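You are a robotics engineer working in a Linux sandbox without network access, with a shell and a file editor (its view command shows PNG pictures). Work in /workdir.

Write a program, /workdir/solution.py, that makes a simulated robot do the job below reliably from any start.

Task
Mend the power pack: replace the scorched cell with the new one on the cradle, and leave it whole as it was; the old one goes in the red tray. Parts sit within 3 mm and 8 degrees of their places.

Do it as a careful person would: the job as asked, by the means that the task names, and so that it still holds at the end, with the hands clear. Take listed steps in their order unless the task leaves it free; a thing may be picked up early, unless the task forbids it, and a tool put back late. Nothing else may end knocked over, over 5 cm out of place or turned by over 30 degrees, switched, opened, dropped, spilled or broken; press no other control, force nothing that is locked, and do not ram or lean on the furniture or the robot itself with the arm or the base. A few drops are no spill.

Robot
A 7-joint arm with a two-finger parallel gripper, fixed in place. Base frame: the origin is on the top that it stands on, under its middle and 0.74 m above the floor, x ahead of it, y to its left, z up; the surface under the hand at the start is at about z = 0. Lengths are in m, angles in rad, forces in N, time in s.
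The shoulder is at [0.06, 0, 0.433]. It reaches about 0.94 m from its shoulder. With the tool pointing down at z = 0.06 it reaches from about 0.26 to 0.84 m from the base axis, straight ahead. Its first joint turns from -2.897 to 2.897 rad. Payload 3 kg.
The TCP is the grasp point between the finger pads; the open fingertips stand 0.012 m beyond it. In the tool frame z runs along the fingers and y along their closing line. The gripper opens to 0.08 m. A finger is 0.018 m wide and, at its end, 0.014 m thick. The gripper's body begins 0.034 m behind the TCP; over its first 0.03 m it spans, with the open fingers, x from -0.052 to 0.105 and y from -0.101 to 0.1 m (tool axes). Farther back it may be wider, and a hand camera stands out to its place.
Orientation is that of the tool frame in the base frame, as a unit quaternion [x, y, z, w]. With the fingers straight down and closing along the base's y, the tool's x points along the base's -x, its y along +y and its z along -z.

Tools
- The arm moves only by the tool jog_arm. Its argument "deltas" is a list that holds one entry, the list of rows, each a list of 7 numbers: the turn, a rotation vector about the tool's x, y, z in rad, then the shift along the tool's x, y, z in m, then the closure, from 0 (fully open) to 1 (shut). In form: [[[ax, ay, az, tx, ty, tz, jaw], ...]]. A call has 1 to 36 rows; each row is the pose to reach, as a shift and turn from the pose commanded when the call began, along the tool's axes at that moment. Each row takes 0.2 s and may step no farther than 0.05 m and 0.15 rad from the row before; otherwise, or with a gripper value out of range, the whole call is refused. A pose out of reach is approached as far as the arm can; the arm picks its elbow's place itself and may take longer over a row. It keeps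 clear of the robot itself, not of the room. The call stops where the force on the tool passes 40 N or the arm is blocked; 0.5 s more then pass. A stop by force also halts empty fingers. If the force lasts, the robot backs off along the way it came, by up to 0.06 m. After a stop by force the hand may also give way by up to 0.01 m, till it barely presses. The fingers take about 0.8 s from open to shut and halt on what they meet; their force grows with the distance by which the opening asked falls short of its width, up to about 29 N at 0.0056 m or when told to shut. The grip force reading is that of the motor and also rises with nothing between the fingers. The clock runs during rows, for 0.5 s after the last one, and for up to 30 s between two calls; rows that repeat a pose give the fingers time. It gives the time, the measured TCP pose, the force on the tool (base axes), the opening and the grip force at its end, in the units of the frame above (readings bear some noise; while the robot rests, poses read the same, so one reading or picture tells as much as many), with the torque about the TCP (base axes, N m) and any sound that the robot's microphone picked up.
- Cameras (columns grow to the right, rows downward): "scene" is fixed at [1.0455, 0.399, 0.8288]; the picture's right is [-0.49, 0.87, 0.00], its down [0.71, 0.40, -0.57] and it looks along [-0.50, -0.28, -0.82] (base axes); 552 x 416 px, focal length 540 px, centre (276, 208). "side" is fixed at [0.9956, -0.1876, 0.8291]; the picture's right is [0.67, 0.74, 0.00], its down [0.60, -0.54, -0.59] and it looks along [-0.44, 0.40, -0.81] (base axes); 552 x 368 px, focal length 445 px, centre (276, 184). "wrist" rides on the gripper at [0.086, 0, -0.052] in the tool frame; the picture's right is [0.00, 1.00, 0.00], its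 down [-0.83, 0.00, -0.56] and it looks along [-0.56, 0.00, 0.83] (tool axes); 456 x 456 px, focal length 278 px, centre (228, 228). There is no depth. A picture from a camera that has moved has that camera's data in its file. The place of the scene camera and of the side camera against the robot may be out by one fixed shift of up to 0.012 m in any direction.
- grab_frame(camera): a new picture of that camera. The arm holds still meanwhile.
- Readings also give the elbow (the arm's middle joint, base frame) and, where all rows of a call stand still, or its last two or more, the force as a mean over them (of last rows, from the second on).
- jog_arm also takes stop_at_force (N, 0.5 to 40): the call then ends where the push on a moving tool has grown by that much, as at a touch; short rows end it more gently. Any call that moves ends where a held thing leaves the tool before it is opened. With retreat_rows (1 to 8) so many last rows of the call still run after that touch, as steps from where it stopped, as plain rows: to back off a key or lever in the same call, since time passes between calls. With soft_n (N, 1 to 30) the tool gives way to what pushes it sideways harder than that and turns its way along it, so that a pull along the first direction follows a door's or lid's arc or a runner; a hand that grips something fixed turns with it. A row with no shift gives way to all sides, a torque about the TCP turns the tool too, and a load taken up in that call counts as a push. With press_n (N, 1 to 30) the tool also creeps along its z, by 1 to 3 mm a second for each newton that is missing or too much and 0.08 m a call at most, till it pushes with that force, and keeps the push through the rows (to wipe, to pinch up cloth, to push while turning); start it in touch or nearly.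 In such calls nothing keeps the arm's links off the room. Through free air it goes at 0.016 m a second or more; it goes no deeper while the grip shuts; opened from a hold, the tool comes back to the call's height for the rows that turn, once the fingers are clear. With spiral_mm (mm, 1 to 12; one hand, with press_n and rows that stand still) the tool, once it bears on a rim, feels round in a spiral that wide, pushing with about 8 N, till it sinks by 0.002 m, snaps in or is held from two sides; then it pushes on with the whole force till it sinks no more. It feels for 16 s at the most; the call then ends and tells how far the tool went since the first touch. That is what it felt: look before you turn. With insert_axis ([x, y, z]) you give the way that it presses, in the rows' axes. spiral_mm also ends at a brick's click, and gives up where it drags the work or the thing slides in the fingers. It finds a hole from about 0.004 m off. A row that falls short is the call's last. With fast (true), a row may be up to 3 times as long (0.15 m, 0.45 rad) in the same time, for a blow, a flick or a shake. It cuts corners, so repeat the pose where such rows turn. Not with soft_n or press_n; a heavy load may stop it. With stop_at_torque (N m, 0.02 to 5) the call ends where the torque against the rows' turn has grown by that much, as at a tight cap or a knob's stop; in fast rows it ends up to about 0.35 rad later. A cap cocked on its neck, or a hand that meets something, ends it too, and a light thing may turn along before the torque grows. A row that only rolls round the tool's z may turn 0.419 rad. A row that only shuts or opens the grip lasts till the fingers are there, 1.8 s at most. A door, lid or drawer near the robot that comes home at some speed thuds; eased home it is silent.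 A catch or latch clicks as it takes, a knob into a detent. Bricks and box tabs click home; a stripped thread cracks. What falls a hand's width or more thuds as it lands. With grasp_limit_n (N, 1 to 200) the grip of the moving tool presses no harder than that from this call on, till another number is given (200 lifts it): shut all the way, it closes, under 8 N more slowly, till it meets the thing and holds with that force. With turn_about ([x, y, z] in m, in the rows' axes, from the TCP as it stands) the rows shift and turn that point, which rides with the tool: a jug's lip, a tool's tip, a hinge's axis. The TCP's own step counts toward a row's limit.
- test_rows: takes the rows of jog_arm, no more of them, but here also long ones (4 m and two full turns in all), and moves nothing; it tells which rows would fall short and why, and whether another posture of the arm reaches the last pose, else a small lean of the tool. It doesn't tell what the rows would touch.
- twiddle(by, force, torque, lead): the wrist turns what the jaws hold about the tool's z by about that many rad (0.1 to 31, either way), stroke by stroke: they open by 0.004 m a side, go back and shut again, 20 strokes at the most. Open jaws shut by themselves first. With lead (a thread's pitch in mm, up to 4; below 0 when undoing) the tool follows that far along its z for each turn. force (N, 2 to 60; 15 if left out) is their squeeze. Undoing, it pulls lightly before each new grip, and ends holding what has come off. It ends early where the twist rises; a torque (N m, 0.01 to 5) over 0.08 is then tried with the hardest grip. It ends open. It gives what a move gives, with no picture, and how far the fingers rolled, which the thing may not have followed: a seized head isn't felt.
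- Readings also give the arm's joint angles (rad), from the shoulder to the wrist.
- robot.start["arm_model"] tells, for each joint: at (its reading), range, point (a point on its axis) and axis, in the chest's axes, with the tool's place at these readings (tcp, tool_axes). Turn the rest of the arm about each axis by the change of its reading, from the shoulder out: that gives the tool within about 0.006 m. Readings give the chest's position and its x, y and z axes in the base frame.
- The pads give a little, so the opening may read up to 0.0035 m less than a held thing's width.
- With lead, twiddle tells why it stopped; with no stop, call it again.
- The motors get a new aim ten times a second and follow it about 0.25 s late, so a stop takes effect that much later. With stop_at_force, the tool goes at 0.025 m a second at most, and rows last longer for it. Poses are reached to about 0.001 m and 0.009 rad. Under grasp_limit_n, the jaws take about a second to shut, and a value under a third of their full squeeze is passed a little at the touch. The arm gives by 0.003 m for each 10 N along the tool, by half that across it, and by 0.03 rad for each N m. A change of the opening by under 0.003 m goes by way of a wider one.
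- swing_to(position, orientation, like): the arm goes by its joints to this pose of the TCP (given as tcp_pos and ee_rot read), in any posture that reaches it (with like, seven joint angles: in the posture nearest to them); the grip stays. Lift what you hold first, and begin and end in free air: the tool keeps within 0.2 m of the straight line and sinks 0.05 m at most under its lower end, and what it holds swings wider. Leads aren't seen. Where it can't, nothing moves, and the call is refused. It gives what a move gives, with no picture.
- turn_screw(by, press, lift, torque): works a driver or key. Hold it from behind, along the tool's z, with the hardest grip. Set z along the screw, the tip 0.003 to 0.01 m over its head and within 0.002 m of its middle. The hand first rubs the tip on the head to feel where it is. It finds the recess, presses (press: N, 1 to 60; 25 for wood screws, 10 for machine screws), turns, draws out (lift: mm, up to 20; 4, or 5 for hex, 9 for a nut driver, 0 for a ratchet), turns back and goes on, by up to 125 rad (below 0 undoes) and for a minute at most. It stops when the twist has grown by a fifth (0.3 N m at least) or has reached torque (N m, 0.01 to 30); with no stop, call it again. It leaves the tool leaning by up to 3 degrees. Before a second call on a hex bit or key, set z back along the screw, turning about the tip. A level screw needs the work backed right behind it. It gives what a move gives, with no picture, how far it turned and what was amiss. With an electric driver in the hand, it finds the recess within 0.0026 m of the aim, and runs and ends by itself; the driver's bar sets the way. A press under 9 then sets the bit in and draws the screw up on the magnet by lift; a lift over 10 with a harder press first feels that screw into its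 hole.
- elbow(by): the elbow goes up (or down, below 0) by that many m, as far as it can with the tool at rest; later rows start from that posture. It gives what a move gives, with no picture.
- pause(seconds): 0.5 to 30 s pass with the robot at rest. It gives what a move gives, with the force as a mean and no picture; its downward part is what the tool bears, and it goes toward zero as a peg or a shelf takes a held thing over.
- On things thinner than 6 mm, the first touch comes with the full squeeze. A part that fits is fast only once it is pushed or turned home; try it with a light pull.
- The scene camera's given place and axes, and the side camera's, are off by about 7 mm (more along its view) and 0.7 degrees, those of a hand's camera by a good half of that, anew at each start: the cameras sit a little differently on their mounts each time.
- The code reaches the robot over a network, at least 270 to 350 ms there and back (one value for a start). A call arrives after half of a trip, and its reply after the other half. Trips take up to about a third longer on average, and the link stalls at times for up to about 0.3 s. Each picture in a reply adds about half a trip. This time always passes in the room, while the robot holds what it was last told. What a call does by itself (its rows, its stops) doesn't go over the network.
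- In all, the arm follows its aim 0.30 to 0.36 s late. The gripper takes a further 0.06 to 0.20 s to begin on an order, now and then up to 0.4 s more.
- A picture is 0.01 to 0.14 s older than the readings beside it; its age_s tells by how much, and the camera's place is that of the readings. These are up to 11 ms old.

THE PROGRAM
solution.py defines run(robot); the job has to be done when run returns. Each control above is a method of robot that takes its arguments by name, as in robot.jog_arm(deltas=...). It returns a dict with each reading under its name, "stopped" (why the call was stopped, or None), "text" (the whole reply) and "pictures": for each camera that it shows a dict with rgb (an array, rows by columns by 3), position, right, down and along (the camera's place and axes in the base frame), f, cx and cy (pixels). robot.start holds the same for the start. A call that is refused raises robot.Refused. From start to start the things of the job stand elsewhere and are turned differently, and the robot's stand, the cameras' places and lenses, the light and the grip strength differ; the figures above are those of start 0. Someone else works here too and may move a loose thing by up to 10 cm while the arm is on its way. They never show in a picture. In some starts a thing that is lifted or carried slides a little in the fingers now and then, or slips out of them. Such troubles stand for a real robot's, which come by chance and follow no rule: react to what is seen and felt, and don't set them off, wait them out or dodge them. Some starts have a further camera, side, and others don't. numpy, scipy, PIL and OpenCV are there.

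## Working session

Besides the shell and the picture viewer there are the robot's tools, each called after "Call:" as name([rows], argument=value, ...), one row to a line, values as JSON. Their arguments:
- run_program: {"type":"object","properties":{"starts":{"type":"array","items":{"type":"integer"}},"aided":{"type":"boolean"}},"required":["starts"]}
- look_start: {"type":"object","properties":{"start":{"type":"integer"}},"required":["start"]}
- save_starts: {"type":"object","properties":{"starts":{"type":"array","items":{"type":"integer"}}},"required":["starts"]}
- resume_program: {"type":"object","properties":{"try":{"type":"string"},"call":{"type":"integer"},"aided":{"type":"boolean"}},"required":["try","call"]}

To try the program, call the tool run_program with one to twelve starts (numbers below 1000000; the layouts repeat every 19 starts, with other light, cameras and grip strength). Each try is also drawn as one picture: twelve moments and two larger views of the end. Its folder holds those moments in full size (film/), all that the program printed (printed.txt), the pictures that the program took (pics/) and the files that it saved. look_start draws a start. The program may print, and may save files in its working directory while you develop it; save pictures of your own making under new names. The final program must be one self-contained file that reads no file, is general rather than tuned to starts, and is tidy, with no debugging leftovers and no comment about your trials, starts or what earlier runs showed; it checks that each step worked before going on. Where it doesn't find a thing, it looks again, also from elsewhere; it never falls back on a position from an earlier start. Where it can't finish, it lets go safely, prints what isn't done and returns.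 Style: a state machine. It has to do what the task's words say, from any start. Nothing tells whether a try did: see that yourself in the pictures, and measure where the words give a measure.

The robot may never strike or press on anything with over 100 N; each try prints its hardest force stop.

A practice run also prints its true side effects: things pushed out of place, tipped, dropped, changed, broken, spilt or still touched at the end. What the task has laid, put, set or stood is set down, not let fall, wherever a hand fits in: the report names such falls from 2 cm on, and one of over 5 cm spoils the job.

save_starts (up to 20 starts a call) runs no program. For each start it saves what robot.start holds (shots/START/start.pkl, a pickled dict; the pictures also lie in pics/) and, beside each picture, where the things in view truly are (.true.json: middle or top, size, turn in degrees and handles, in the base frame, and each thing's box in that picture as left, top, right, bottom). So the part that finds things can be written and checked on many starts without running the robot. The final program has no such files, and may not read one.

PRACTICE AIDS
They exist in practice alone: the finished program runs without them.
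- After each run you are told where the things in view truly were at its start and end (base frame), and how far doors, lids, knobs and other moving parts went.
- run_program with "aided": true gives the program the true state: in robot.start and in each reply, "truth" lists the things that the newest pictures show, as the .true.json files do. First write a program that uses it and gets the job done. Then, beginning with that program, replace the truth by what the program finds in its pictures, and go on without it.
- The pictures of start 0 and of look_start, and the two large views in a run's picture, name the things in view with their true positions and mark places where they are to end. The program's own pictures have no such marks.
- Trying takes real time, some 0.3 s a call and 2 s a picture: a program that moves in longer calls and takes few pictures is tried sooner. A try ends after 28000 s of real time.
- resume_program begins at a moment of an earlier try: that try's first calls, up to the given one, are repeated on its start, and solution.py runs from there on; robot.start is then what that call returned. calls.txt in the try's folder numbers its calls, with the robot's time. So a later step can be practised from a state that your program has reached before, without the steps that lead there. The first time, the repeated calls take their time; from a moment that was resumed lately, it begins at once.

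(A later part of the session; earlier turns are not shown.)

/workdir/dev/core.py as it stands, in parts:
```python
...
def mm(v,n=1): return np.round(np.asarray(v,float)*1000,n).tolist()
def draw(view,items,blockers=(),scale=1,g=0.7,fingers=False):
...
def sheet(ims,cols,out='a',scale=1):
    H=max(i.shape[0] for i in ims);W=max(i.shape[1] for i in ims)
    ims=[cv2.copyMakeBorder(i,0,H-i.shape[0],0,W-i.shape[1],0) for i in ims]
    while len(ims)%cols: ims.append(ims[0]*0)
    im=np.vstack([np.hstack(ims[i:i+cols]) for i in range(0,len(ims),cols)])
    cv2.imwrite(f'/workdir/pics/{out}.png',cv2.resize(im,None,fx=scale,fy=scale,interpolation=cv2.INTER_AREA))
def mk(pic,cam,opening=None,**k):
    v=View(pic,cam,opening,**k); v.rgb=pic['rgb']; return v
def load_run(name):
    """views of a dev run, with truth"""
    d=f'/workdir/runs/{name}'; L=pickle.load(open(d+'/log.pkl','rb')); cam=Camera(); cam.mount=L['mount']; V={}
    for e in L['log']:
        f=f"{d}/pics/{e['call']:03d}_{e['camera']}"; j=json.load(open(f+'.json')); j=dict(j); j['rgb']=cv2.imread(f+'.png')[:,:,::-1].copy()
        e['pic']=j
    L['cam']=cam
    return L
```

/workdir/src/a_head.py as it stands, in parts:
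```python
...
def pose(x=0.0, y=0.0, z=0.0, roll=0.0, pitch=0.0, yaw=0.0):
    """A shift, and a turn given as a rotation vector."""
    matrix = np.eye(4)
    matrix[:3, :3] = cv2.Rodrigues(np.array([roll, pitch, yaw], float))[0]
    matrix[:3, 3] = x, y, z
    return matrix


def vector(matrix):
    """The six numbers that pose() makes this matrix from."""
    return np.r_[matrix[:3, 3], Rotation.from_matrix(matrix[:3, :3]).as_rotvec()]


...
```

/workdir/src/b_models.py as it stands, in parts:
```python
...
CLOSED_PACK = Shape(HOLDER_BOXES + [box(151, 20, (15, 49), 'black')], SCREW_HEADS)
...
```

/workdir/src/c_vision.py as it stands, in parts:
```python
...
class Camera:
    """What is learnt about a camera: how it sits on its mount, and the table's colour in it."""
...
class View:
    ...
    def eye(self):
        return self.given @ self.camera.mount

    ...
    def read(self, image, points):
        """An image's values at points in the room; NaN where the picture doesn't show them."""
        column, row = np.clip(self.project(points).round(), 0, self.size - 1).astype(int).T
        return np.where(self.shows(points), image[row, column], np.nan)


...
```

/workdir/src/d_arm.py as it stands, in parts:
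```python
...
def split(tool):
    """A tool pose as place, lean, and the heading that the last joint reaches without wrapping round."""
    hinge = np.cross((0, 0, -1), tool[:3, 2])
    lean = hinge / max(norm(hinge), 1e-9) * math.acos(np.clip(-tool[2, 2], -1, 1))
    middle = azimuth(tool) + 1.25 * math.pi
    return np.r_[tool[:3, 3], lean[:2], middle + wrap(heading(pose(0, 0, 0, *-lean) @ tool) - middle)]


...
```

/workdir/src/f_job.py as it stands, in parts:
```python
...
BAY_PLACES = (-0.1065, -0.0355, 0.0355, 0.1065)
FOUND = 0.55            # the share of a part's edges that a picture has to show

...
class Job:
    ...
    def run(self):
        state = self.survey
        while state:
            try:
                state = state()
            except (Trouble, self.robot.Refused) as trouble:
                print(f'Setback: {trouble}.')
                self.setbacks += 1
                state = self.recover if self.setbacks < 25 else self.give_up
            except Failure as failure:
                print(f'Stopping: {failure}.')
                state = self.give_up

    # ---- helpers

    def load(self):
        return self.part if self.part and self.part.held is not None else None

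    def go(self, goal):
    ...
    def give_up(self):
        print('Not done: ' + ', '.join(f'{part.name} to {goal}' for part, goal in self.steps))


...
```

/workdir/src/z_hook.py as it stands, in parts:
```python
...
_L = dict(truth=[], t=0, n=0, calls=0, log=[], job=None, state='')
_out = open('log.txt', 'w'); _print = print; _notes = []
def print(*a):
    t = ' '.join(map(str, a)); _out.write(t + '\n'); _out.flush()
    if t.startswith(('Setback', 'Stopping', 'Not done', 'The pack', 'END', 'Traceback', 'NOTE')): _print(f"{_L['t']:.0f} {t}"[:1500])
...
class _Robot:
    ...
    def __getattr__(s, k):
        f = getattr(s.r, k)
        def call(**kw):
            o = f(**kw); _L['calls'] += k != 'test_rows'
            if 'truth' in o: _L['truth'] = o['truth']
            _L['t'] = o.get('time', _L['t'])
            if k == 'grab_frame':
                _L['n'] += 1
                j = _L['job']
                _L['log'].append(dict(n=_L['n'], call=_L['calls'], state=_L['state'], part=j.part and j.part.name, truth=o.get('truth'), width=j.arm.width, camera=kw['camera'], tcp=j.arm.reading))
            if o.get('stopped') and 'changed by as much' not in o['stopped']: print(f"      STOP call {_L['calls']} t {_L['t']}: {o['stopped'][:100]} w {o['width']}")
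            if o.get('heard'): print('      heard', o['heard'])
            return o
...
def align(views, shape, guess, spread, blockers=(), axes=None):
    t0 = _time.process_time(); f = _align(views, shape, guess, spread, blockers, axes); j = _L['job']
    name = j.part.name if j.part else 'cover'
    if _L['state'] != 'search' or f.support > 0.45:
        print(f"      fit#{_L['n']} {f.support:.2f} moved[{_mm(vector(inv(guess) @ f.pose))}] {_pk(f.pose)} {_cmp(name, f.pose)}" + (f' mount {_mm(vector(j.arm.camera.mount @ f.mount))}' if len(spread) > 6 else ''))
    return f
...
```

Call:
run_program(starts=[0,1,2,3,5,9,10,13,14,15], aided=true)

```text
start 0: the program ran to its end; ended at 493 s after 267 calls; force stops 0; side effects: none; picture: runs/017_start0/film.png
truly, at the start (base frame, m): cell middle [0.318, -0.06, 0.009], turned 108.0 degrees; battery cover middle [0.5, 0.135, 0.032], turned 180.0 degrees; scrap top [0.795, 0.135, 0.004], turned 180.0 degrees; cradle middle [0.22, 0.15, 0.008], turned 180.0 degrees
truly, at the end (base frame, m): cell middle [0.414, 0.026, 0.009], turned 139.0 degrees; cell retainer middle [0.5, 0.135, 0.033], turned 180.0 degrees; protection board middle [0.5, 0.135, 0.041], turned 180.0 degrees; steel clip middle [0.393, 0.135, 0.027], turned -180.0 degrees; steel clip middle [0.41, 0.246, 0.015], turned -180.0 degrees; battery cover middle [0.521, 0.341, 0.017], turned -179.0 degrees; scorched cell middle [0.806, 0.132, 0.013], turned -170.0 degrees; scrap top [0.795, 0.135, 0.004], turned -180.0 degrees; cradle middle [0.22, 0.15, 0.008], turned 180.0 degrees; red tray middle [0.795, 0.135, 0.011], turned -180.0 degrees; leaflet middle [0.583, -0.181, 0.133], turned 174.0 degrees
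196 Setback: the part left the fingers.
209 NOTE new cell lies (107.5 -1.2 24.0 | 0 0 1) tilt 0 [0.015, 0.033] -> locate true-est[0.6 0.1 -1.8 yaw 0.2 tilt 0]
341 Setback: the part left the fingers.
354 NOTE clip lies (-49.4 -141.3 11.0 | 0 0 18) tilt 0 [0.0, 0.023] -> locate true-est[2.6 1.5 -0.2 yaw -1.1 tilt 0]
408 NOTE clip lies (107.5 -1.2 27.0 | 0 0 1) tilt 0 [0.015, 0.038] -> locate true-est[6.2 -14.6 -27.0 yaw -92.8 tilt 0]
431 NOTE clip lies (90.6 -112.2 15.0 | 0 0 1) tilt 90 [0.0, 0.029] -> locate true-est[-0.7 -3.9 -4.2 yaw -175.5 tilt 90]
457 NOTE clip lies (90.6 -112.2 15.0 | 0 0 1) tilt 90 [0.0, 0.029] -> locate true-est[-0.5 3.3 -2.3 yaw -177.5 tilt 90]
484 NOTE clip lies (90.6 -112.2 15.0 | 0 0 1) tilt 90 [0.0, 0.029] -> locate true-est[-0.4 3.3 -2.2 yaw -177.3 tilt 90]
493 Stopping: the clip is nowhere to be seen.
493 Not done: clip to seat, cover to seat
493 END t 492.7 calls 264 pics 83 setbacks 6

start 1: the program ran to its end; ended at 1867 s after 1243 calls; force stops 1, the hardest at 40 N; side effects: none; picture: runs/017_start1/film.png
truly, at the start (base frame, m): cell middle [0.294, -0.036, 0.009], turned 114.0 degrees; battery cover middle [0.5, 0.135, 0.032], turned 180.0 degrees; scrap top [0.795, 0.135, 0.004], turned 180.0 degrees; leaflet middle [0.595, -0.168, 0.133], turned -167.0 degrees
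truly, at the end (base frame, m): cell middle [0.607, 0.136, 0.024], turned 180.0 degrees; cell middle [0.536, 0.136, 0.024], turned 180.0 degrees; cell middle [0.465, 0.136, 0.024], turned -180.0 degrees; cell middle [0.394, 0.136, 0.024], turned -180.0 degrees; cell retainer middle [0.477, 0.11, 0.021], turned -180.0 degrees; protection board middle [0.502, 0.068, 0.005], turned 174.0 degrees; steel clip middle [0.549, 0.275, 0.011], turned -180.0 degrees; steel clip middle [0.453, 0.2, 0.011], turned 0.0 degrees; battery cover middle [0.522, 0.339, 0.017], turned 179.0 degrees; scrap top [0.795, 0.135, 0.004], turned 180.0 degrees; cradle middle [0.22, 0.15, 0.008], turned 180.0 degrees; red tray middle [0.795, 0.135, 0.011], turned 180.0 degrees
201 Setback: the part left the fingers.
214 NOTE new cell lies (107.1 96.5 9.0 | 0 0 -768) tilt 153 [-0.003, 0.022] -> locate true-est[0.4 -0.4 -0.9 yaw -0.1 tilt 153]
1867 Setback: the part left the fingers.
1867 Not done: clip to aside, clip to seat, clip to seat, cover to seat
1867 END t 1867.0 calls 1240 pics 230 setbacks 86

start 2: the program ran to its end; ended at 203 s after 183 calls; force stops 0; side effects: none; picture: runs/017_start2/film.png
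truly, at the start (base frame, m): cell middle [0.235, 0.039, 0.009], turned 73.0 degrees; battery cover middle [0.435, 0.131, 0.032], turned -135.0 degrees; scrap top [0.644, 0.339, 0.004], turned -135.0 degrees; leaflet middle [0.686, -0.019, 0.133], turned -125.0 degrees; cradle middle [0.226, -0.057, 0.008], turned -135.0 degrees; red tray middle [0.644, 0.339, 0.011], turned -135.0 degrees
truly, at the end (base frame, m): cell middle [0.51, 0.206, 0.024], turned -135.0 degrees; cell middle [0.235, 0.039, 0.009], turned 73.0 degrees; cell middle [0.41, 0.106, 0.024], turned -135.0 degrees; cell retainer middle [0.386, 0.195, 0.006], turned -135.0 degrees; protection board middle [0.386, 0.195, 0.014], turned -135.0 degrees; steel clip middle [0.37, 0.266, 0.011], turned -134.0 degrees; steel clip middle [0.301, 0.194, 0.011], turned -135.0 degrees; battery cover middle [0.304, 0.291, 0.017], turned -135.0 degrees; scorched cell middle [0.653, 0.346, 0.013], turned -150.0 degrees; scrap top [0.644, 0.339, 0.004], turned -135.0 degrees; leaflet middle [0.686, -0.019, 0.133], turned -125.0 degrees; red tray middle [0.644, 0.339, 0.011], turned -135.0 degrees; cradle middle [0.226, -0.057, 0.008], turned -135.0 degrees
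170 Stopping: the new cell is out of reach.
170 Not done: new cell to seat, retainer to seat, clip to seat, clip to seat, cover to seat
170 END t 169.6 calls 91 pics 27 setbacks 0

start 3: the program ran to its end; ended at 3220 s after 2100 calls; force stops 2, the hardest at 40 N; side effects: none; picture: runs/017_start3/film.png
truly, at the start (base frame, m): cell middle [0.251, 0.265, 0.009], turned 140.0 degrees; battery cover middle [0.506, 0.201, 0.032], turned -135.0 degrees; scrap top [0.714, 0.41, 0.004], turned -135.0 degrees; leaflet middle [0.688, 0.018, 0.133], turned -134.0 degrees; cradle middle [0.297, 0.014, 0.008], turned -135.0 degrees; tape measure middle [0.502, -0.332, 0.033], turned -160.0 degrees
truly, at the end (base frame, m): cell middle [0.531, 0.227, 0.024], turned -135.0 degrees; battery cover middle [0.506, 0.201, 0.032], turned -135.0 degrees; scorched cell middle [0.713, 0.41, 0.013], turned -148.0 degrees; scrap top [0.714, 0.41, 0.004], turned -135.0 degrees; cradle middle [0.297, 0.014, 0.008], turned -135.0 degrees; leaflet middle [0.688, 0.018, 0.133], turned -134.0 degrees; red tray middle [0.714, 0.41, 0.011], turned -135.0 degrees
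381 Setback: the arm did not get through.
3220 The pack is mended.
3220 END t 3220.1 calls 2098 pics 460 setbacks 165

start 5: the program ran to its end; ended at 258 s after 154 calls; force stops 0; side effects: none; picture: runs/017_start5/film.png
truly, at the start (base frame, m): cell middle [0.273, -0.139, 0.013], turned 152.0 degrees; battery cover middle [0.435, 0.131, 0.032], turned -135.0 degrees; scrap top [0.644, 0.339, 0.004], turned -135.0 degrees; leaflet middle [0.678, -0.105, 0.133], turned -139.0 degrees; cradle middle [0.228, -0.096, 0.008], turned -96.0 degrees; red tray middle [0.644, 0.339, 0.011], turned -135.0 degrees
truly, at the end (base frame, m): cell middle [0.51, 0.206, 0.024], turned -135.0 degrees; cell middle [0.298, -0.23, 0.009], turned 42.0 degrees; cell middle [0.41, 0.106, 0.024], turned -135.0 degrees; cell middle [0.36, 0.055, 0.024], turned -135.0 degrees; cell retainer middle [0.386, 0.194, 0.006], turned -135.0 degrees; protection board middle [0.386, 0.194, 0.014], turned -135.0 degrees; steel clip middle [0.372, 0.266, 0.011], turned -135.0 degrees; steel clip middle [0.301, 0.194, 0.011], turned -135.0 degrees; battery cover middle [0.304, 0.291, 0.017], turned -135.0 degrees; scorched cell middle [0.656, 0.342, 0.013], turned -150.0 degrees; scrap top [0.644, 0.339, 0.004], turned -135.0 degrees; cradle middle [0.228, -0.096, 0.008], turned -96.0 degrees; tape measure middle [0.431, -0.403, 0.033], turned -160.0 degrees; leaflet middle [0.678, -0.105, 0.133], turned -139.0 degrees
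189 Setback: the fingers did not close on the new cell.
197 Setback: the arm did not get through.
200 Setback: the arm did not get through.
203 Setback: the arm did not get through.
205 Setback: the arm did not get through.
208 Setback: the arm did not get through.
211 Setback: the arm did not get through.
213 Setback: the arm did not get through.
216 Setback: the arm did not get through.
218 Setback: the arm did not get through.
221 Setback: the arm did not get through.
224 Setback: the arm did not get through.
226 Setback: the arm did not get through.
229 Setback: the arm did not get through.
232 Setback: the arm did not get through.
234 Setback: the arm did not get through.
237 Setback: the arm did not get through.
240 Setback: the arm did not get through.
242 Setback: the arm did not get through.
245 Setback: the arm did not get through.
248 Setback: the arm did not get through.
250 Setback: the arm did not get through.
253 Setback: the arm did not get through.
255 Setback: the arm did not get through.
258 Setback: the arm did not get through.
258 Not done: new cell to seat, retainer to seat, clip to seat, clip to seat, cover to seat
258 END t 258.0 calls 152 pics 29 setbacks 25

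start 9: the program ran to its end; ended at 933 s after 601 calls; force stops 0; side effects: none; picture: runs/017_start9/film.png
truly, at the start (base frame, m): cell middle [0.293, 0.204, 0.009], turned 127.0 degrees; battery cover middle [0.47, 0.166, 0.032], turned -135.0 degrees; scrap top [0.679, 0.375, 0.004], turned -135.0 degrees; leaflet middle [0.633, 0.026, 0.133], turned -145.0 degrees; cradle middle [0.262, -0.021, 0.008], turned -135.0 degrees; tape measure middle [0.467, -0.368, 0.033], turned -160.0 degrees
truly, at the end (base frame, m): cell middle [0.546, 0.241, 0.024], turned -135.0 degrees; cell middle [0.496, 0.191, 0.024], turned -135.0 degrees; cell middle [0.446, 0.14, 0.024], turned -135.0 degrees; cell middle [0.395, 0.09, 0.024], turned -135.0 degrees; cell retainer middle [0.454, 0.185, 0.021], turned -135.0 degrees; protection board middle [0.432, 0.209, 0.005], turned -138.0 degrees; steel clip middle [0.407, 0.301, 0.011], turned -135.0 degrees; steel clip middle [0.338, 0.223, 0.011], turned -135.0 degrees; battery cover middle [0.321, 0.342, 0.017], turned -135.0 degrees; scorched cell middle [0.693, 0.382, 0.013], turned -149.0 degrees; scrap top [0.679, 0.375, 0.004], turned -135.0 degrees; cradle middle [0.262, -0.021, 0.008], turned -135.0 degrees; leaflet middle [0.633, 0.026, 0.133], turned -145.0 degrees; red tray middle [0.679, 0.375, 0.011], turned -135.0 degrees
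933 Setback: the part left the fingers.
933 Not done: clip to seat, clip to seat, cover to seat
933 END t 933.3 calls 600 pics 136 setbacks 41

start 10: the program did not end by itself; ended at 24070 s after 16357 calls; force stops 0; side effects: none; picture: runs/017_start10/film.png
truly, at the start (base frame, m): cell middle [0.488, 0.064, 0.009], turned -130.0 degrees; battery cover middle [0.5, 0.135, 0.032], turned 180.0 degrees; scrap top [0.795, 0.135, 0.004], turned 180.0 degrees; cradle middle [0.22, 0.15, 0.008], turned 180.0 degrees; leaflet middle [0.528, -0.182, 0.133], turned 178.0 degrees
truly, at the end (base frame, m): cell middle [0.716, 0.238, 0.009], turned 180.0 degrees; cell retainer middle [0.517, 0.219, 0.006], turned -180.0 degrees; steel clip middle [0.455, 0.281, 0.011], turned -179.0 degrees; battery cover middle [0.525, 0.345, 0.017], turned 179.0 degrees; scorched cell middle [0.806, 0.137, 0.013], turned -169.0 degrees; scrap top [0.795, 0.135, 0.004], turned -180.0 degrees; red tray middle [0.795, 0.135, 0.011], turned -180.0 degrees

start 13: the program ran to its end; ended at 445 s after 253 calls; force stops 0; side effects: none; picture: runs/017_start13/film.png
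truly, at the start (base frame, m): cell middle [0.139, 0.496, 0.009], turned -12.0 degrees; battery cover middle [0.329, 0.378, 0.032], turned -135.0 degrees; scrap top [0.537, 0.587, 0.004], turned -135.0 degrees; leaflet middle [0.465, 0.193, 0.133], turned -152.0 degrees; red tray middle [0.537, 0.587, 0.011], turned -135.0 degrees; cradle middle [0.12, 0.191, 0.008], turned -135.0 degrees
truly, at the end (base frame, m): cell middle [0.354, 0.404, 0.024], turned -135.0 degrees; battery cover middle [0.329, 0.378, 0.032], turned -135.0 degrees; scorched cell middle [0.544, 0.59, 0.013], turned -129.0 degrees; scrap top [0.537, 0.587, 0.004], turned -135.0 degrees; leaflet middle [0.465, 0.193, 0.133], turned -152.0 degrees; cradle middle [0.12, 0.191, 0.008], turned -135.0 degrees; red tray middle [0.537, 0.587, 0.011], turned -135.0 degrees
357 Setback: the fingers met something over the clip.
372 NOTE clip lies (-49.8 -91.4 11.0 | 0 0 -0) tilt 0 [0.0, 0.023] -> locate true-est[0.4 1.0 -1.1 yaw -0.2 tilt 0]
445 The pack is mended.
445 END t 445.0 calls 252 pics 63 setbacks 5

start 14: the program ran to its end; ended at 409 s after 233 calls; force stops 0; side effects: none; picture: runs/017_start14/film.png
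truly, at the start (base frame, m): cell middle [0.279, 0.386, 0.009], turned 97.0 degrees; battery cover middle [0.165, 0.5, 0.032], turned -90.0 degrees; scrap top [0.165, 0.795, 0.004], turned -90.0 degrees; cradle middle [0.15, 0.22, 0.008], turned -90.0 degrees
truly, at the end (base frame, m): cell middle [0.165, 0.535, 0.024], turned -90.0 degrees; battery cover middle [0.165, 0.5, 0.032], turned -90.0 degrees; scorched cell middle [0.166, 0.782, 0.013], turned -98.0 degrees; scrap top [0.165, 0.795, 0.004], turned -90.0 degrees; cradle middle [0.15, 0.22, 0.008], turned -90.0 degrees; leaflet middle [0.469, 0.552, 0.133], turned -98.0 degrees; red tray middle [0.165, 0.795, 0.011], turned -90.0 degrees
186 Setback: the arm did not get through.
202 NOTE new cell lies (114.4 112.9 9.0 | -0 -0 -3019) tilt 0 [0.0, 0.018] -> locate true-est[0.7 0.2 -0.9 yaw -0.3 tilt 0]
409 The pack is mended.
409 END t 409.1 calls 228 pics 54 setbacks 1

start 15: the program ran to its end; ended at 243 s after 143 calls; force stops 0; side effects: none; picture: runs/017_start15/film.png
truly, at the start (base frame, m): cell middle [0.233, 0.142, 0.009], turned -29.0 degrees; battery cover middle [0.47, 0.166, 0.032], turned -135.0 degrees; scrap top [0.679, 0.375, 0.004], turned -135.0 degrees; leaflet middle [0.587, -0.075, 0.133], turned -147.0 degrees; cradle middle [0.262, -0.021, 0.008], turned -135.0 degrees
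truly, at the end (base frame, m): cell middle [0.546, 0.241, 0.024], turned -135.0 degrees; cell middle [0.233, 0.142, 0.009], turned -29.0 degrees; cell middle [0.445, 0.141, 0.024], turned -135.0 degrees; cell middle [0.395, 0.091, 0.024], turned -135.0 degrees; cell retainer middle [0.421, 0.23, 0.006], turned -135.0 degrees; protection board middle [0.421, 0.23, 0.014], turned -135.0 degrees; steel clip middle [0.406, 0.3, 0.011], turned -135.0 degrees; steel clip middle [0.335, 0.229, 0.011], turned -134.0 degrees; battery cover middle [0.34, 0.325, 0.017], turned -135.0 degrees; scorched cell middle [0.691, 0.384, 0.013], turned -149.0 degrees; scrap top [0.679, 0.375, 0.004], turned -135.0 degrees; cradle middle [0.262, -0.021, 0.008], turned -135.0 degrees; leaflet middle [0.587, -0.075, 0.133], turned -147.0 degrees
175 Setback: the arm did not get through.
180 Setback: row 1 steps farther than a row can; nothing moved.
183 Setback: the arm did not get through.
186 Setback: the arm did not get through.
189 Setback: the arm did not get through.
192 Setback: the arm did not get through.
194 Setback: the arm did not get through.
197 Setback: the arm did not get through.
200 Setback: the arm did not get through.
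202 Setback: the arm did not get through.
205 Setback: the arm did not get through.
208 Setback: the arm did not get through.
210 Setback: the arm did not get through.
213 Setback: the arm did not get through.
216 Setback: the arm did not get through.
218 Setback: the arm did not get through.
221 Setback: the arm did not get through.
224 Setback: the arm did not get through.
227 Setback: the arm did not get through.
229 Setback: the arm did not get through.
232 Setback: the arm did not get through.
235 Setback: the arm did not get through.
238 Setback: the arm did not get through.
240 Setback: the arm did not get through.
243 Setback: the arm did not get through.
243 Not done: new cell to seat, retainer to seat, clip to seat, clip to seat, cover to seat
243 END t 242.9 calls 140 pics 28 setbacks 25
```

```bash
cd /workdir; du -sh runs; grep -n "insert retainer" runs/017_start9/log.txt | head -2; awk '/locate retainer seat/{f=1} f' runs/017_start9/log.txt | head -40 | cut -c1-170; echo ......; awk '/read_polarity/{f=1} f' runs/017_start10/log.txt | head -36 | cut -c1-170
```

```text
1.3G	runs
295: 688.4 c432 insert retainer seat
 668.5 c422 locate retainer seat
      fit#104 0.83 moved[-2.0 0.3 0.0 0.0 0.0 -8.4] (-72.9 -80.1 4.5 | 0 0 -5) true-est[2.1 -1.0 1.4 yaw 0.3 tilt 0]
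 672.3 c424 grasp retainer seat
      held -0.3 -0.0 -9.4 -0.3 4.5 -4.2 w 0.0235
 682.7 c429 lift retainer seat
      fit#105 0.77 moved[2.2 0.4 2.5 -1.0 4.7 1.6] (-70.9 -80.6 27.5 | -3 4 -5) true-est[0.1 -0.4 -0.5 yaw 0.3 tilt 0]
 684.3 c431 carry retainer seat
 688.4 c432 insert retainer seat
      fit#106 0.76 moved[0.4 -0.1 0.4 -1.4 -2.0 0.9] (1.6 -0.7 50.6 | -4 2 -4) true-est[-1.1 -0.4 -0.6 yaw 0.3 tilt 0]
      touch 8 at 0.1 -0.2 6.2 from goal
 695.0 c437 verify retainer seat
      fit#107 0.89 moved[0.7 -0.6 2.9 -0.0 -2.9 -4.2] (0.7 -0.6 34.4 | -0 -3 -4) true-est[-1.5 -0.6 -1.4 yaw 0.2 tilt 0]
 699.1 c440 locate clip seat
      fit#108 0.71 moved[-0.0 -0.1 0.0 0.0 0.0 4.4] (50.4 -140.0 11.5 | 0 0 6) true-est[0.4 -0.5 -0.6 yaw -0.3 tilt 0]
 703.2 c442 grasp clip seat
      held 0.5 -0.0 -6.7 -3.7 1.5 2.3 w 0.0286
 711.8 c446 lift clip seat
      fit#109 0.65 moved[0.0 0.3 1.1 0.1 -27.6 -0.1] (51.2 -140.4 32.3 | -1 -26 6) true-est[0.3 -0.8 -1.3 yaw -0.4 tilt 0]
 714.6 c449 carry clip seat
 718.9 c450 insert clip seat
      fit#110 0.91 moved[-0.1 0.0 -0.1 -0.8 6.0 -0.5] (106.4 -0.1 56.9 | -8 8 0) true-est[1.0 -0.3 -0.9 yaw -0.0 tilt 2]
      touch 4 at 0.4 -0.1 14.5 from goal
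 723.4 c454 insert clip seat
      fit#111 0.83 moved[0.3 -0.0 0.1 -0.9 5.5 -0.3] (106.6 0.4 57.1 | -5 6 -0) true-est[0.1 -0.1 -1.1 yaw 0.0 tilt 1]
      touch 4 at -0.9 0.2 13.4 from goal
 733.0 c462 insert clip seat
      fit#112 0.87 moved[-0.1 -0.0 0.1 -1.5 -3.2 -0.8] (106.8 1.9 57.0 | 1 7 -1) true-est[-0.2 -0.3 -1.0 yaw 0.1 tilt 1]
      touch 4 at 0.2 0.7 13.7 from goal
 737.7 c466 insert clip seat
      fit#113 0.86 moved[0.1 -0.0 0.1 -1.7 0.2 -0.5] (107.0 0.4 57.5 | -4 -4 -2) true-est[0.3 -0.8 -1.5 yaw 0.1 tilt 1]
      touch 4 at -0.1 -0.6 13.1 from goal
 742.5 c470 insert clip seat
      fit#114 0.86 moved[0.1 -0.0 0.0 -1.4 -0.1 -0.2] (107.2 -0.3 56.8 | 1 0 -2) true-est[0.1 -0.1 -1.8 yaw 0.1 tilt 1]
      touch 4 at 0.2 -0.6 13.2 from goal
 747.2 c474 insert clip seat
      fit#115 0.85 moved[-0.1 0.0 -0.1 -1.0 -0.2 -0.5] (106.4 -0.0 56.2 | 1 0 -3) true-est[-0.4 -0.4 -1.3 yaw 0.2 tilt 1]
      touch 4 at 0.4 -0.7 13.1 from goal
 751.9 c478 regrip clip seat
 751.9 c478 carry clip aside
 755.6 c479 set_down clip aside
......
 177.0 c91 read_polarity new cell seat
 180.5 c93 locate new cell seat
      fit#29 0.99 moved[5.0 -1.1 2.5 0.0 -26.8 31.7] (20.1 75.1 11.5 | 11 -25 877) true-est[-3.9 4.1 -2.6 yaw -0.2 tilt 0]
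 188.5 c97 grasp new cell seat
      held -1.2 -0.0 -8.7 -7.8 -1.0 -1.3 w 0.017
 198.8 c102 lift new cell seat
      fit#30 0.23 moved[-6.2 -0.1 -6.2 0.0 28.5 -0.3] (15.4 71.7 23.7 | -0 -1 877) true-est[2.8 -0.3 4.2 yaw -0.2 tilt 17]
 200.2 c104 carry new cell seat
 204.7 c105 insert new cell seat
      fit#31 0.28 moved[-0.1 -0.2 3.1 -0.0 120.2 -0.4] (-36.6 -0.4 51.9 | 0 116 -5) true-est[-3.8 -0.0 -5.0 yaw -0.7 tilt 17]
      touch 8 at -0.5 0.3 17.1 from goal
 214.6 c113 insert new cell seat
      fit#32 0.23 moved[2.0 0.0 -3.4 -0.0 47.0 -0.5] (-33.6 -0.4 45.6 | 4 45 -3) true-est[-5.8 0.0 3.4 yaw 0.2 tilt 25]
      touch 8 at -0.9 0.3 17.0 from goal
 219.7 c117 insert new cell seat
      fit#33 0.25 moved[2.5 0.1 -2.8 0.0 54.7 -0.3] (-33.1 -0.5 46.5 | 4 54 6) true-est[-6.3 0.2 2.5 yaw 0.7 tilt 25]
      touch 8 at -0.5 0.8 16.5 from goal
 226.1 c122 insert new cell seat
      fit#34 0.27 moved[1.4 0.1 -3.5 -0.0 62.8 -0.2] (-33.9 -0.5 45.4 | -2 59 -1) true-est[-4.6 0.1 3.5 yaw 0.1 tilt 25]
      touch 8 at -0.3 0.6 16.2 from goal
 234.8 c129 insert new cell seat
      fit#35 0.30 moved[-1.6 -0.2 -5.6 -0.0 96.9 -0.9] (-35.6 -0.6 43.0 | 1 99 -1) true-est[-1.8 0.3 5.9 yaw 0.1 tilt 25]
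      touch 8 at -0.7 0.5 16.8 from goal
 241.0 c134 insert new cell seat
      fit#36 0.27 moved[1.3 0.0 -4.4 -0.0 45.7 -0.1] (-33.9 -0.6 44.6 | 4 51 -8) true-est[-4.5 0.2 4.4 yaw 0.5 tilt 26]
      touch 8 at -0.9 0.7 16.7 from goal
 248.5 c140 regrip new cell seat
 248.5 c140 carry new cell aside
 252.9 c141 set_down new cell aside
      fit#37 0.27 moved[-2.2 0.3 -2.4 -0.0 174.1 -0.0] (-211.5 -99.9 25.0 | 1 174 -7) true-est[-0.8 -0.6 1.9 yaw 0.4 tilt 25]
      touch 3 at 1.4 0.1 19.9 from goal
 258.6 c145 locate new cell seat
      fit#39 0.97 moved[3.2 -3.6 2.3 0.0 -31.2 -3.3] (-205.4 -103.6 11.3 | -0 -31 -10) true-est[-3.9 4.1 -2.4 yaw -0.4 tilt 22]
 264.5 c149 grasp new cell seat
      held 0.8 -0.0 -8.4 -0.1 0.8 1.4 w 0.0173
 272.1 c152 lift new cell seat
```

```bash
cd /workdir && for s in 0 1 3 9 13 14; do echo == $s; grep -A8 "insert" runs/017_start$s/log.txt | grep -E "insert|touch|heard" | head -44 | awk '{ if ($3=="insert") printf "\n%s %s: ",$1,$4; else if ($1=="touch") printf "[F%s %s %s %s] ",$2,$4,$5,$6; else printf "%s ",$2}'; echo; done
```

```text
== 0

231.1 new: [F8 1.1 0.1 7.2] 
236.3 new: [F4 -0.6 -0.0 1.2] 
239.7 new: [F4 -0.6 -0.4 1.2] 
243.0 new: [F8 0.9 -0.3 7.0] 
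248.2 new: [F4 0.4 1.0 0.7] 
251.5 new: [F4 -0.2 -0.3 0.9] [F3 -1.4 -0.4 14.2] 
284.2 new: [F8 1.1 -0.4 7.0] 
313.3 retainer: [F8 -0.1 0.0 5.7] 
380.3 clip: snap [F8 -0.8 0.3 4.8] 
== 1

238.2 new: [F8 0.9 0.2 7.0] 
268.7 retainer: [F8 0.3 0.2 5.4] 
302.8 clip: [F4 0.0 0.3 13.7] 
312.6 clip: [F4 -0.8 0.4 13.2] 
322.3 clip: [F4 -0.1 0.5 12.9] 
331.9 clip: [F4 -0.5 0.4 12.8] 
341.7 clip: [F4 -0.4 -0.3 13.1] 
351.4 clip: [F4 0.2 0.2 13.2] [F3 -0.3 -0.7 12.6] 
388.6 clip: [F4 -0.1 0.4 13.0] 
397.0 clip: [F4 -0.5 0.3 13.2] 
401.7 clip: [F4 0.8 -0.5 13.3] 
410.2 clip: [F4 -0.5 0.1 13.0] 
416.4 clip: [F4 -0.2 0.0 12.9] 
422.4 clip: [F4 0.1 -0.1 13.0] [F3 -0.1 -0.8 12.9] 
455.9 clip: [F4 -0.5 1.7 8.8] 
459.3 clip: [F4 0.2 1.0 5.8] 
469.5 clip: [F4 0.2 -0.4 4.4] 
478.7 clip: [F4 1.2 -0.2 4.7] 
489.1 clip: [F4 -0.2 -0.9 4.5] 
499.4 clip: [F4 1.2 -0.1 5.1] [F3 -1.4 -0.6 12.8] 
537.2 clip: 
== 3

202.6 new: [F8 0.9 0.3 7.2] 
209.4 new: [F4 0.3 -0.2 0.9] 
213.0 new: [F8 1.3 0.5 7.6] 
218.6 new: [F4 -1.7 -0.2 1.8] 
222.2 new: [F8 1.7 1.0 8.1] 
232.7 new: [F4 -1.0 -0.5 1.5] [F3 -1.9 -0.1 14.9] 
272.3 new: [F4 0.3 -0.6 0.2] 
275.9 new: [F4 -0.6 0.6 2.0] 
279.5 new: [F8 0.9 0.6 7.4] 
288.8 new: [F8 1.2 -0.7 16.1] 
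295.2 new: [F4 -4.2 -0.9 1.7] 
298.8 new: [F4 -3.8 0.9 5.2] [F3 -1.8 -0.4 18.3] 
334.4 new: [F8 1.2 -0.3 7.5] 
342.4 new: [F8 -0.2 0.7 15.8] 
352.7 new: [F8 -2.1 -0.8 15.7] 
357.8 new: [F4 -3.2 -0.1 4.1] 
361.2 new: [F8 0.2 -0.3 15.7] 
368.9 new: [F8 -0.1 0.7 15.5] 
415.9 new: [F4 -2.1 -0.4 1.5] 
419.6 new: [F8 1.1 -0.6 7.6] 
425.2 new: [F8 1.1 -0.0 7.2] 
== 9

197.8 new: [F8 1.1 -0.1 7.2] 
203.2 new: [F8 0.5 -0.1 15.8] 
210.6 new: [F8 -3.0 0.0 14.9] 
220.3 new: [F4 -2.9 -0.2 3.4] 
223.7 new: [F4 -2.2 0.3 6.1] 
227.1 new: [F4 -2.0 0.4 6.9] [F3 0.8 0.6 17.2] 
260.6 new: [F4 -0.8 -1.0 1.7] 
264.1 new: [F8 1.3 -0.3 22.8] 
271.1 new: [F4 -1.5 -0.3 1.2] 
274.5 new: [F4 -0.4 0.3 1.3] 
278.0 new: [F8 0.9 -0.4 15.1] 
287.7 new: [F8 -2.8 1.1 15.2] [F3 -1.2 -0.4 19.2] 
327.5 new: [F8 0.9 0.3 23.3] 
333.4 new: [F4 -0.8 0.4 1.1] 
337.0 new: [F4 -0.9 0.2 1.5] 
340.5 new: [F8 1.1 0.3 7.3] 
350.7 new: [F8 0.4 0.3 16.3] 
360.4 new: [F8 -2.5 -0.1 15.3] [F3 -1.6 -0.4 19.7] 
400.1 new: [F8 0.1 0.1 22.9] 
405.9 new: [F4 0.3 -0.9 0.8] 
409.3 new: 
== 13

205.0 new: [F8 0.7 0.0 15.8] 
214.6 new: [F4 -3.8 0.2 2.3] 
218.1 new: [F4 -1.9 -0.7 6.1] 
221.4 new: [F8 0.2 0.2 13.3] 
227.4 new: [F8 0.4 -0.7 13.5] 
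233.4 new: [F8 -1.1 0.4 13.2] [F3 0.4 -1.0 23.6] 
271.9 new: [F8 0.7 -0.1 7.0] 
300.6 retainer: [F8 0.0 0.1 5.6] 
331.9 clip: snap [F8 -0.3 -0.1 4.5] 
395.3 clip: snap [F8 -0.4 -0.3 4.9] 
432.6 cover: snap [F8 0.1 -0.0 4.1] 
== 14

229.7 new: [F8 -0.3 0.9 15.9] 
239.4 new: [F4 -0.6 -0.5 0.6] 
243.1 new: [F8 0.3 -0.1 5.8] 
283.5 retainer: [F8 -0.5 0.7 5.4] 
313.5 clip: snap [F8 -0.6 0.3 4.4] 
356.0 clip: snap [F8 -0.7 0.0 4.4] 
391.7 cover: snap [F8 -1.4 0.3 3.8] 
```

```bash
cd /workdir && python3 - <<'E'
s=open('src/f_job.py').read()
s=s.replace('''        state = self.survey
        while state:
            try:
                state = state()
''','''        state = self.survey
        for _ in range(MOST_STATES):
            try:
                state = state()
''')
s=s.replace('''                state = self.give_up

    # ---- helpers''','''                state = self.give_up
            if state in (None, self.give_up):
                break
        if state:
            self.give_up()

    # ---- helpers''')
s=s.replace("FOUND = 0.55 ","MOST_STATES = 260\nFOUND = 0.55 ")
open('src/f_job.py','w').write(s)
s=open('src/z_hook.py').read()
s=s.replace("        def call(**kw):\n","""        def call(**kw):
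            if _time.time() - _T0 > 1500 or _L['calls'] > 650: raise RuntimeError('dev limit')
""")
s=s.replace("_out = open(","_T0 = _time.time()\n_out = open(")
open('src/z_hook.py','w').write(s)
s=open('dev/core.py').read()
s=s[:s.index('def load_run')]+'''def load_run(name,most=120):
    """views of a dev run, with truth"""
    d=f'/workdir/runs/{name}'; L=pickle.load(open(d+'/log.pkl','rb')); cam=Camera(); cam.mount=L['mount']
    fs=sorted(glob.glob(d+'/pics/*_wrist.png'),key=lambda f:int(os.path.basename(f).split('_')[0]))[1:]
    L['log']=[e for e in L['log'] if e['camera']=='wrist'][:most]
    for e,f in zip(L['log'],fs): e['file']=f
    L['cam']=cam; view_of(L,L['log'][0],True)
    return L
def view_of(L,e,relearn=False):
    j={k:(np.array(v) if isinstance(v,list) else v) for k,v in json.load(open(e['file'][:-3]+'json')).items()}; j['rgb']=cv2.imread(e['file'])[:,:,::-1].copy()
    return mk(j,L['cam'],e['width'],relearn=relearn)
'''
open('dev/core.py','w').write(s)
E
for s in 0 1 2 3 5 9 10 13 14 15; do echo == $s; head -8 runs/017_start$s/log.txt | grep -E "fit|side" | cut -c7-200; done; grep -c . runs/017_start10/log.txt; cd runs/017_start10/pics && ls | sort -n | tail -n +200 | xargs rm; du -sh /workdir/runs
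```

```text
== 0
fit#4 0.62 moved[2.5 -1.0 0.0 0.0 0.0 6.9]  true-est[-3.4 -2.9 32.0 yaw -0.4 tilt 0]
fit#9 0.90 moved[-3.1 -2.8 0.0 0.0 0.0 -7.7] (-3.1 -2.8 0.0 | 0 0 -8) true-est[-0.3 -0.2 32.0 yaw 0.0 tilt 0] mount -0.1 0.2 0.5 -7.7 -1.2 -1.7
fit#9 0.90 moved[-0.0 0.0 0.0 0.0 0.0 0.0] (-0.0 0.0 0.0 | 0 0 0) true-est[-0.3 -0.2 32.0 yaw 0.0 tilt 0] mount -0.1 0.2 0.5 -7.7 -1.2 -1.6
side -1 cell (180.0 200.0 9.0 | 0 0 -1168) true-est[5.2 -0.5 0.0 yaw -5.0 tilt 0] tray (-304.0 -0.0 0.0 | 0 0 0)
 c19 locate cover aside
== 1
fit#4 0.71 moved[1.0 0.2 0.0 0.0 0.0 1.9]  true-est[4.5 3.4 32.1 yaw -0.1 tilt 0]
fit#9 0.90 moved[4.8 3.3 0.0 0.0 0.0 -2.3] (4.8 3.3 0.0 | 0 0 -2) true-est[-0.3 0.0 32.0 yaw 0.0 tilt 0] mount -1.1 -1.4 -2.2 4.7 -4.0 -1.7
fit#9 0.90 moved[0.0 -0.0 0.0 0.0 0.0 0.1] (0.0 -0.0 0.0 | 0 0 0) true-est[-0.3 0.0 32.0 yaw 0.0 tilt 0] mount -1.1 -1.4 -2.2 4.7 -4.0 -1.7
side -1 cell (204.0 176.0 9.0 | 0 0 -1168) true-est[5.2 -0.4 0.0 yaw 0.9 tilt 0] tray (-300.0 0.0 0.0 | 0 0 -0)
 c19 locate cover aside
== 2
fit#4 0.77 moved[13.0 -2.5 0.0 0.0 0.0 22.5]  true-est[-1.2 1.9 31.9 yaw 0.2 tilt 0]
fit#9 0.85 moved[-0.6 1.8 0.0 0.0 0.0 3.3] (-0.6 1.8 0.0 | 0 0 3) true-est[-0.4 0.1 32.0 yaw -0.0 tilt 0] mount -0.5 1.9 0.6 6.5 -1.5 -2.3
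fit#9 0.85 moved[0.0 0.0 0.0 0.0 0.0 0.0] (0.0 0.0 0.0 | 0 0 0) true-est[-0.5 0.1 32.0 yaw -0.0 tilt 0] mount -0.5 2.0 0.6 6.6 -1.5 -2.3
side -1 cell (216.0 -72.0 9.0 | -0 -0 -2578) true-est[10.8 -1.6 -0.0 yaw -4.3 tilt 0] tray (-304.0 4.0 0.0 | 0 0 -0)
 c19 locate cover aside
== 3
fit#4 0.62 moved[-15.7 4.2 0.0 0.0 0.0 27.0]  true-est[1.0 -3.8 32.0 yaw -0.1 tilt 0]
fit#9 0.84 moved[0.8 -4.6 0.0 0.0 0.0 -2.0] (0.8 -4.6 0.0 | 0 0 -2) true-est[0.2 0.8 32.1 yaw 0.0 tilt 0] mount 1.8 0.2 8.2 8.9 -1.2 0.9
fit#9 0.85 moved[0.1 0.0 0.0 0.0 0.0 -0.1] (0.1 0.0 0.0 | 0 0 -0) true-est[0.2 0.8 32.1 yaw 0.0 tilt 0] mount 1.8 0.2 8.1 8.8 -1.6 1.2
side -1 cell (136.0 -220.0 9.0 | -0 -0 -1591) true-est[4.8 -0.6 0.1 yaw 6.2 tilt 0] tray (-304.0 4.0 0.0 | 0 0 -0)
 c19 locate cover aside
== 5
fit#4 0.79 moved[-12.5 3.5 0.0 0.0 0.0 25.1]  true-est[1.0 0.6 32.1 yaw 0.0 tilt 0]
fit#9 0.86 moved[1.7 0.9 0.0 0.0 0.0 -1.4] (1.7 0.9 0.0 | 0 0 -1) true-est[-0.7 -0.4 32.0 yaw 0.1 tilt 0] mount 0.2 -2.4 -0.3 -1.1 -3.2 -1.3
fit#9 0.87 moved[0.0 0.1 0.0 0.0 0.0 -0.1] (0.0 0.1 0.0 | 0 0 -0) true-est[-0.7 -0.4 32.0 yaw 0.1 tilt 0] mount 0.1 -2.8 -0.2 -3.0 -3.3 -1.3
side -1 cell (304.0 88.0 9.0 | 0 0 1833) true-est[-11.3 2.4 4.0 yaw -177.9 tilt 7] tray (-304.0 4.0 0.0 | 0 0 -0)
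 c19 locate cover aside
== 9
fit#4 0.56 moved[-8.0 10.0 0.0 0.0 0.0 -48.8]  true-est[5.9 -0.3 32.0 yaw -0.1 tilt 0]
fit#9 0.87 moved[5.3 -0.2 0.0 0.0 0.0 -1.4] (5.3 -0.2 0.0 | 0 0 -1) true-est[0.6 -0.1 31.9 yaw -0.0 tilt 0] mount 3.4 -3.7 -10.5 -6.4 1.1 1.7
fit#9 0.85 moved[0.7 0.4 0.0 0.0 0.0 -0.6] (0.7 0.4 0.0 | 0 0 -1) true-est[-0.1 -0.4 31.9 yaw 0.0 tilt 0] mount 3.1 -4.0 -11.8 -6.0 1.1 2.5
side -1 cell (100.0 -148.0 9.0 | -0 -0 -1732) true-est[4.7 -1.0 -0.1 yaw 1.2 tilt 0] tray (-308.0 4.0 0.0 | 0 0 0)
 c19 locate cover aside
== 10
fit#4 0.56 moved[5.9 5.6 0.0 0.0 0.0 -0.2]  true-est[-0.0 -1.2 31.9 yaw 0.0 tilt 0]
fit#9 0.76 moved[-2.7 -5.0 0.0 0.0 0.0 -0.6] (-2.7 -5.0 0.0 | 0 0 -1) true-est[2.7 3.8 31.9 yaw 0.0 tilt 0] mount 1.1 -1.8 -9.9 0.5 0.7 -1.2
fit#9 0.77 moved[0.1 0.1 0.0 0.0 0.0 -0.0] (0.1 0.1 0.0 | 0 0 -0) true-est[2.6 3.7 31.9 yaw 0.0 tilt 0] mount 1.1 -1.9 -9.8 0.0 0.6 -1.3
side -1 cell (16.0 72.0 9.0 | 0 0 846) true-est[1.1 2.9 -0.1 yaw 1.6 tilt 0] tray (-300.0 -0.0 0.0 | 0 0 0)
 c19 locate cover aside
== 13
fit#4 0.65 moved[-0.9 -2.4 0.0 0.0 0.0 16.1]  true-est[3.3 4.4 32.0 yaw 0.5 tilt 0]
fit#9 0.91 moved[3.2 3.9 0.0 0.0 0.0 9.5] (3.2 3.9 0.0 | 0 0 9) true-est[0.1 0.5 32.0 yaw -0.0 tilt 0] mount -0.8 -0.5 -5.5 8.4 4.1 -4.0
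fit#9 0.91 moved[0.1 0.1 0.0 0.0 0.0 -0.1] (0.1 0.1 0.0 | 0 0 -0) true-est[0.0 0.4 32.0 yaw -0.0 tilt 0] mount -0.9 -1.2 -5.3 4.7 4.0 -4.3
side -1 cell (56.0 -224.0 9.0 | 0 0 2115) true-est[8.3 1.0 -0.0 yaw 1.8 tilt 0] tray (-300.0 -0.0 0.0 | 0 0 -0)
 c19 locate cover aside
== 14
fit#4 0.83 moved[-2.2 -3.1 0.0 0.0 0.0 -25.6]  true-est[1.1 -0.6 31.7 yaw 0.0 tilt 0]
fit#9 0.92 moved[1.7 -0.7 0.0 0.0 0.0 -0.2] (1.7 -0.7 0.0 | 0 0 -0) true-est[-0.6 0.1 31.7 yaw 0.0 tilt 0] mount 2.4 -0.1 -0.3 2.8 -3.6 -6.6
fit#9 0.92 moved[0.0 0.0 0.0 0.0 0.0 0.0] (0.0 0.0 0.0 | 0 0 0) true-est[-0.6 0.1 31.7 yaw 0.0 tilt 0] mount 2.4 -0.3 -0.3 2.0 -3.6 -6.6
side -1 cell (120.0 116.0 9.0 | 0 0 3142) true-est[6.7 1.9 -0.3 yaw 7.0 tilt 0] tray (-300.0 4.0 0.0 | 0 0 0)
 c19 locate cover aside
== 15
fit#4 0.69 moved[-6.1 7.8 0.0 0.0 0.0 29.1]  true-est[2.8 -4.5 32.1 yaw -0.2 tilt 0]
fit#9 0.85 moved[3.1 -4.1 0.0 0.0 0.0 -4.7] (3.1 -4.1 0.0 | 0 0 -5) true-est[-0.2 -0.3 32.0 yaw 0.1 tilt 0] mount 1.5 -3.9 2.8 4.3 3.0 1.5
fit#9 0.85 moved[0.1 0.2 0.0 0.0 0.0 -0.3] (0.1 0.2 0.0 | 0 0 -0) true-est[-0.4 -0.4 32.0 yaw 0.1 tilt 0] mount 1.4 -4.2 3.1 2.6 2.7 1.7
side -1 cell (188.0 -160.0 9.0 | 0 0 1833) true-est[9.8 1.1 -0.0 yaw 1.1 tilt 0] tray (-308.0 4.0 0.0 | 0 0 0)
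 c19 locate cover aside
9933
562M	/workdir/runs
```

```bash
cd /workdir/dev && cat > t3.py <<'E'
from core import *
d='/workdir/runs/017_start10'; fs=sorted(glob.glob(d+'/pics/*_wrist.png'))[1:10]
L=dict(cam=Camera()); vs=[view_of(L,dict(file=f,width=.0798),i==0) for i,f in enumerate(fs)]
P=pose(.5,.135,0,yaw=math.pi); rng=np.random.default_rng(0); ims=[]
for k in range(6):
    L['cam'].mount=np.eye(4); g=P@pose(*rng.uniform(-.005,.005,2))
    for sh,tu,z in((.008,.015,.014),(.003,.005,.003)):
        f=align(vs[4:],CLOSED_PACK,g,(sh,sh,0,0,0,tu,sh,sh,z,tu,tu,tu)); g=f.pose; L['cam'].mount=L['cam'].mount@f.mount
    print(round(f.support,2),mm(vector(inv(P)@g)),mm(vector(L['cam'].mount)))
sheet([draw(v,[(CLOSED_PACK,g)],fingers=True) for v in vs[3:]],3)
print(open(d+'/log.txt').read()[:100]); print(open(d+'/pics/000_wrist.json').read()); print(pickle.load(open('../shots/10/start.pkl','rb'))['tcp_pos'])
E
python3 t3.py
```

```text
0.88 [1.3, -0.5, 0.0, 0.0, 0.0, -0.7] [-2.8, 0.9, -8.2, 1.8, 0.7, -1.2]
0.88 [1.3, -0.5, 0.0, 0.0, 0.0, -0.7] [-2.8, 0.8, -8.2, 1.5, 0.6, -1.3]
0.89 [1.4, -0.3, 0.0, 0.0, 0.0, -0.7] [-2.9, 1.1, -7.9, 2.7, 0.7, -1.1]
0.89 [1.4, -0.3, 0.0, 0.0, 0.0, -0.7] [-2.9, 1.1, -7.9, 2.4, 0.6, -1.2]
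0.88 [1.4, -0.4, 0.0, 0.0, 0.0, -0.6] [-2.9, 1.1, -7.9, 2.5, 0.6, -1.2]
0.89 [1.3, -0.3, 0.0, 0.0, 0.0, -0.7] [-2.8, 1.2, -7.7, 3.1, 0.6, -1.2]
   0.0 c0 survey  
      fit#4 0.56 moved[5.9 5.6 0.0 0.0 0.0 -0.2]  true-est[-0.0 -1.2 31.9 yaw 0.0
{"position": [0.3644, 0.1458, 0.3628], "right": [0.0008, 1.0, -0.001], "down": [0.8267, -0.0002, 0.5626], "along": [0.5626, -0.0013, -0.8267], "f": 277.5, "cx": 228.0, "cy": 228.0, "age_s": 0.019}
[0.4516, 0.1451, 0.3108]
```

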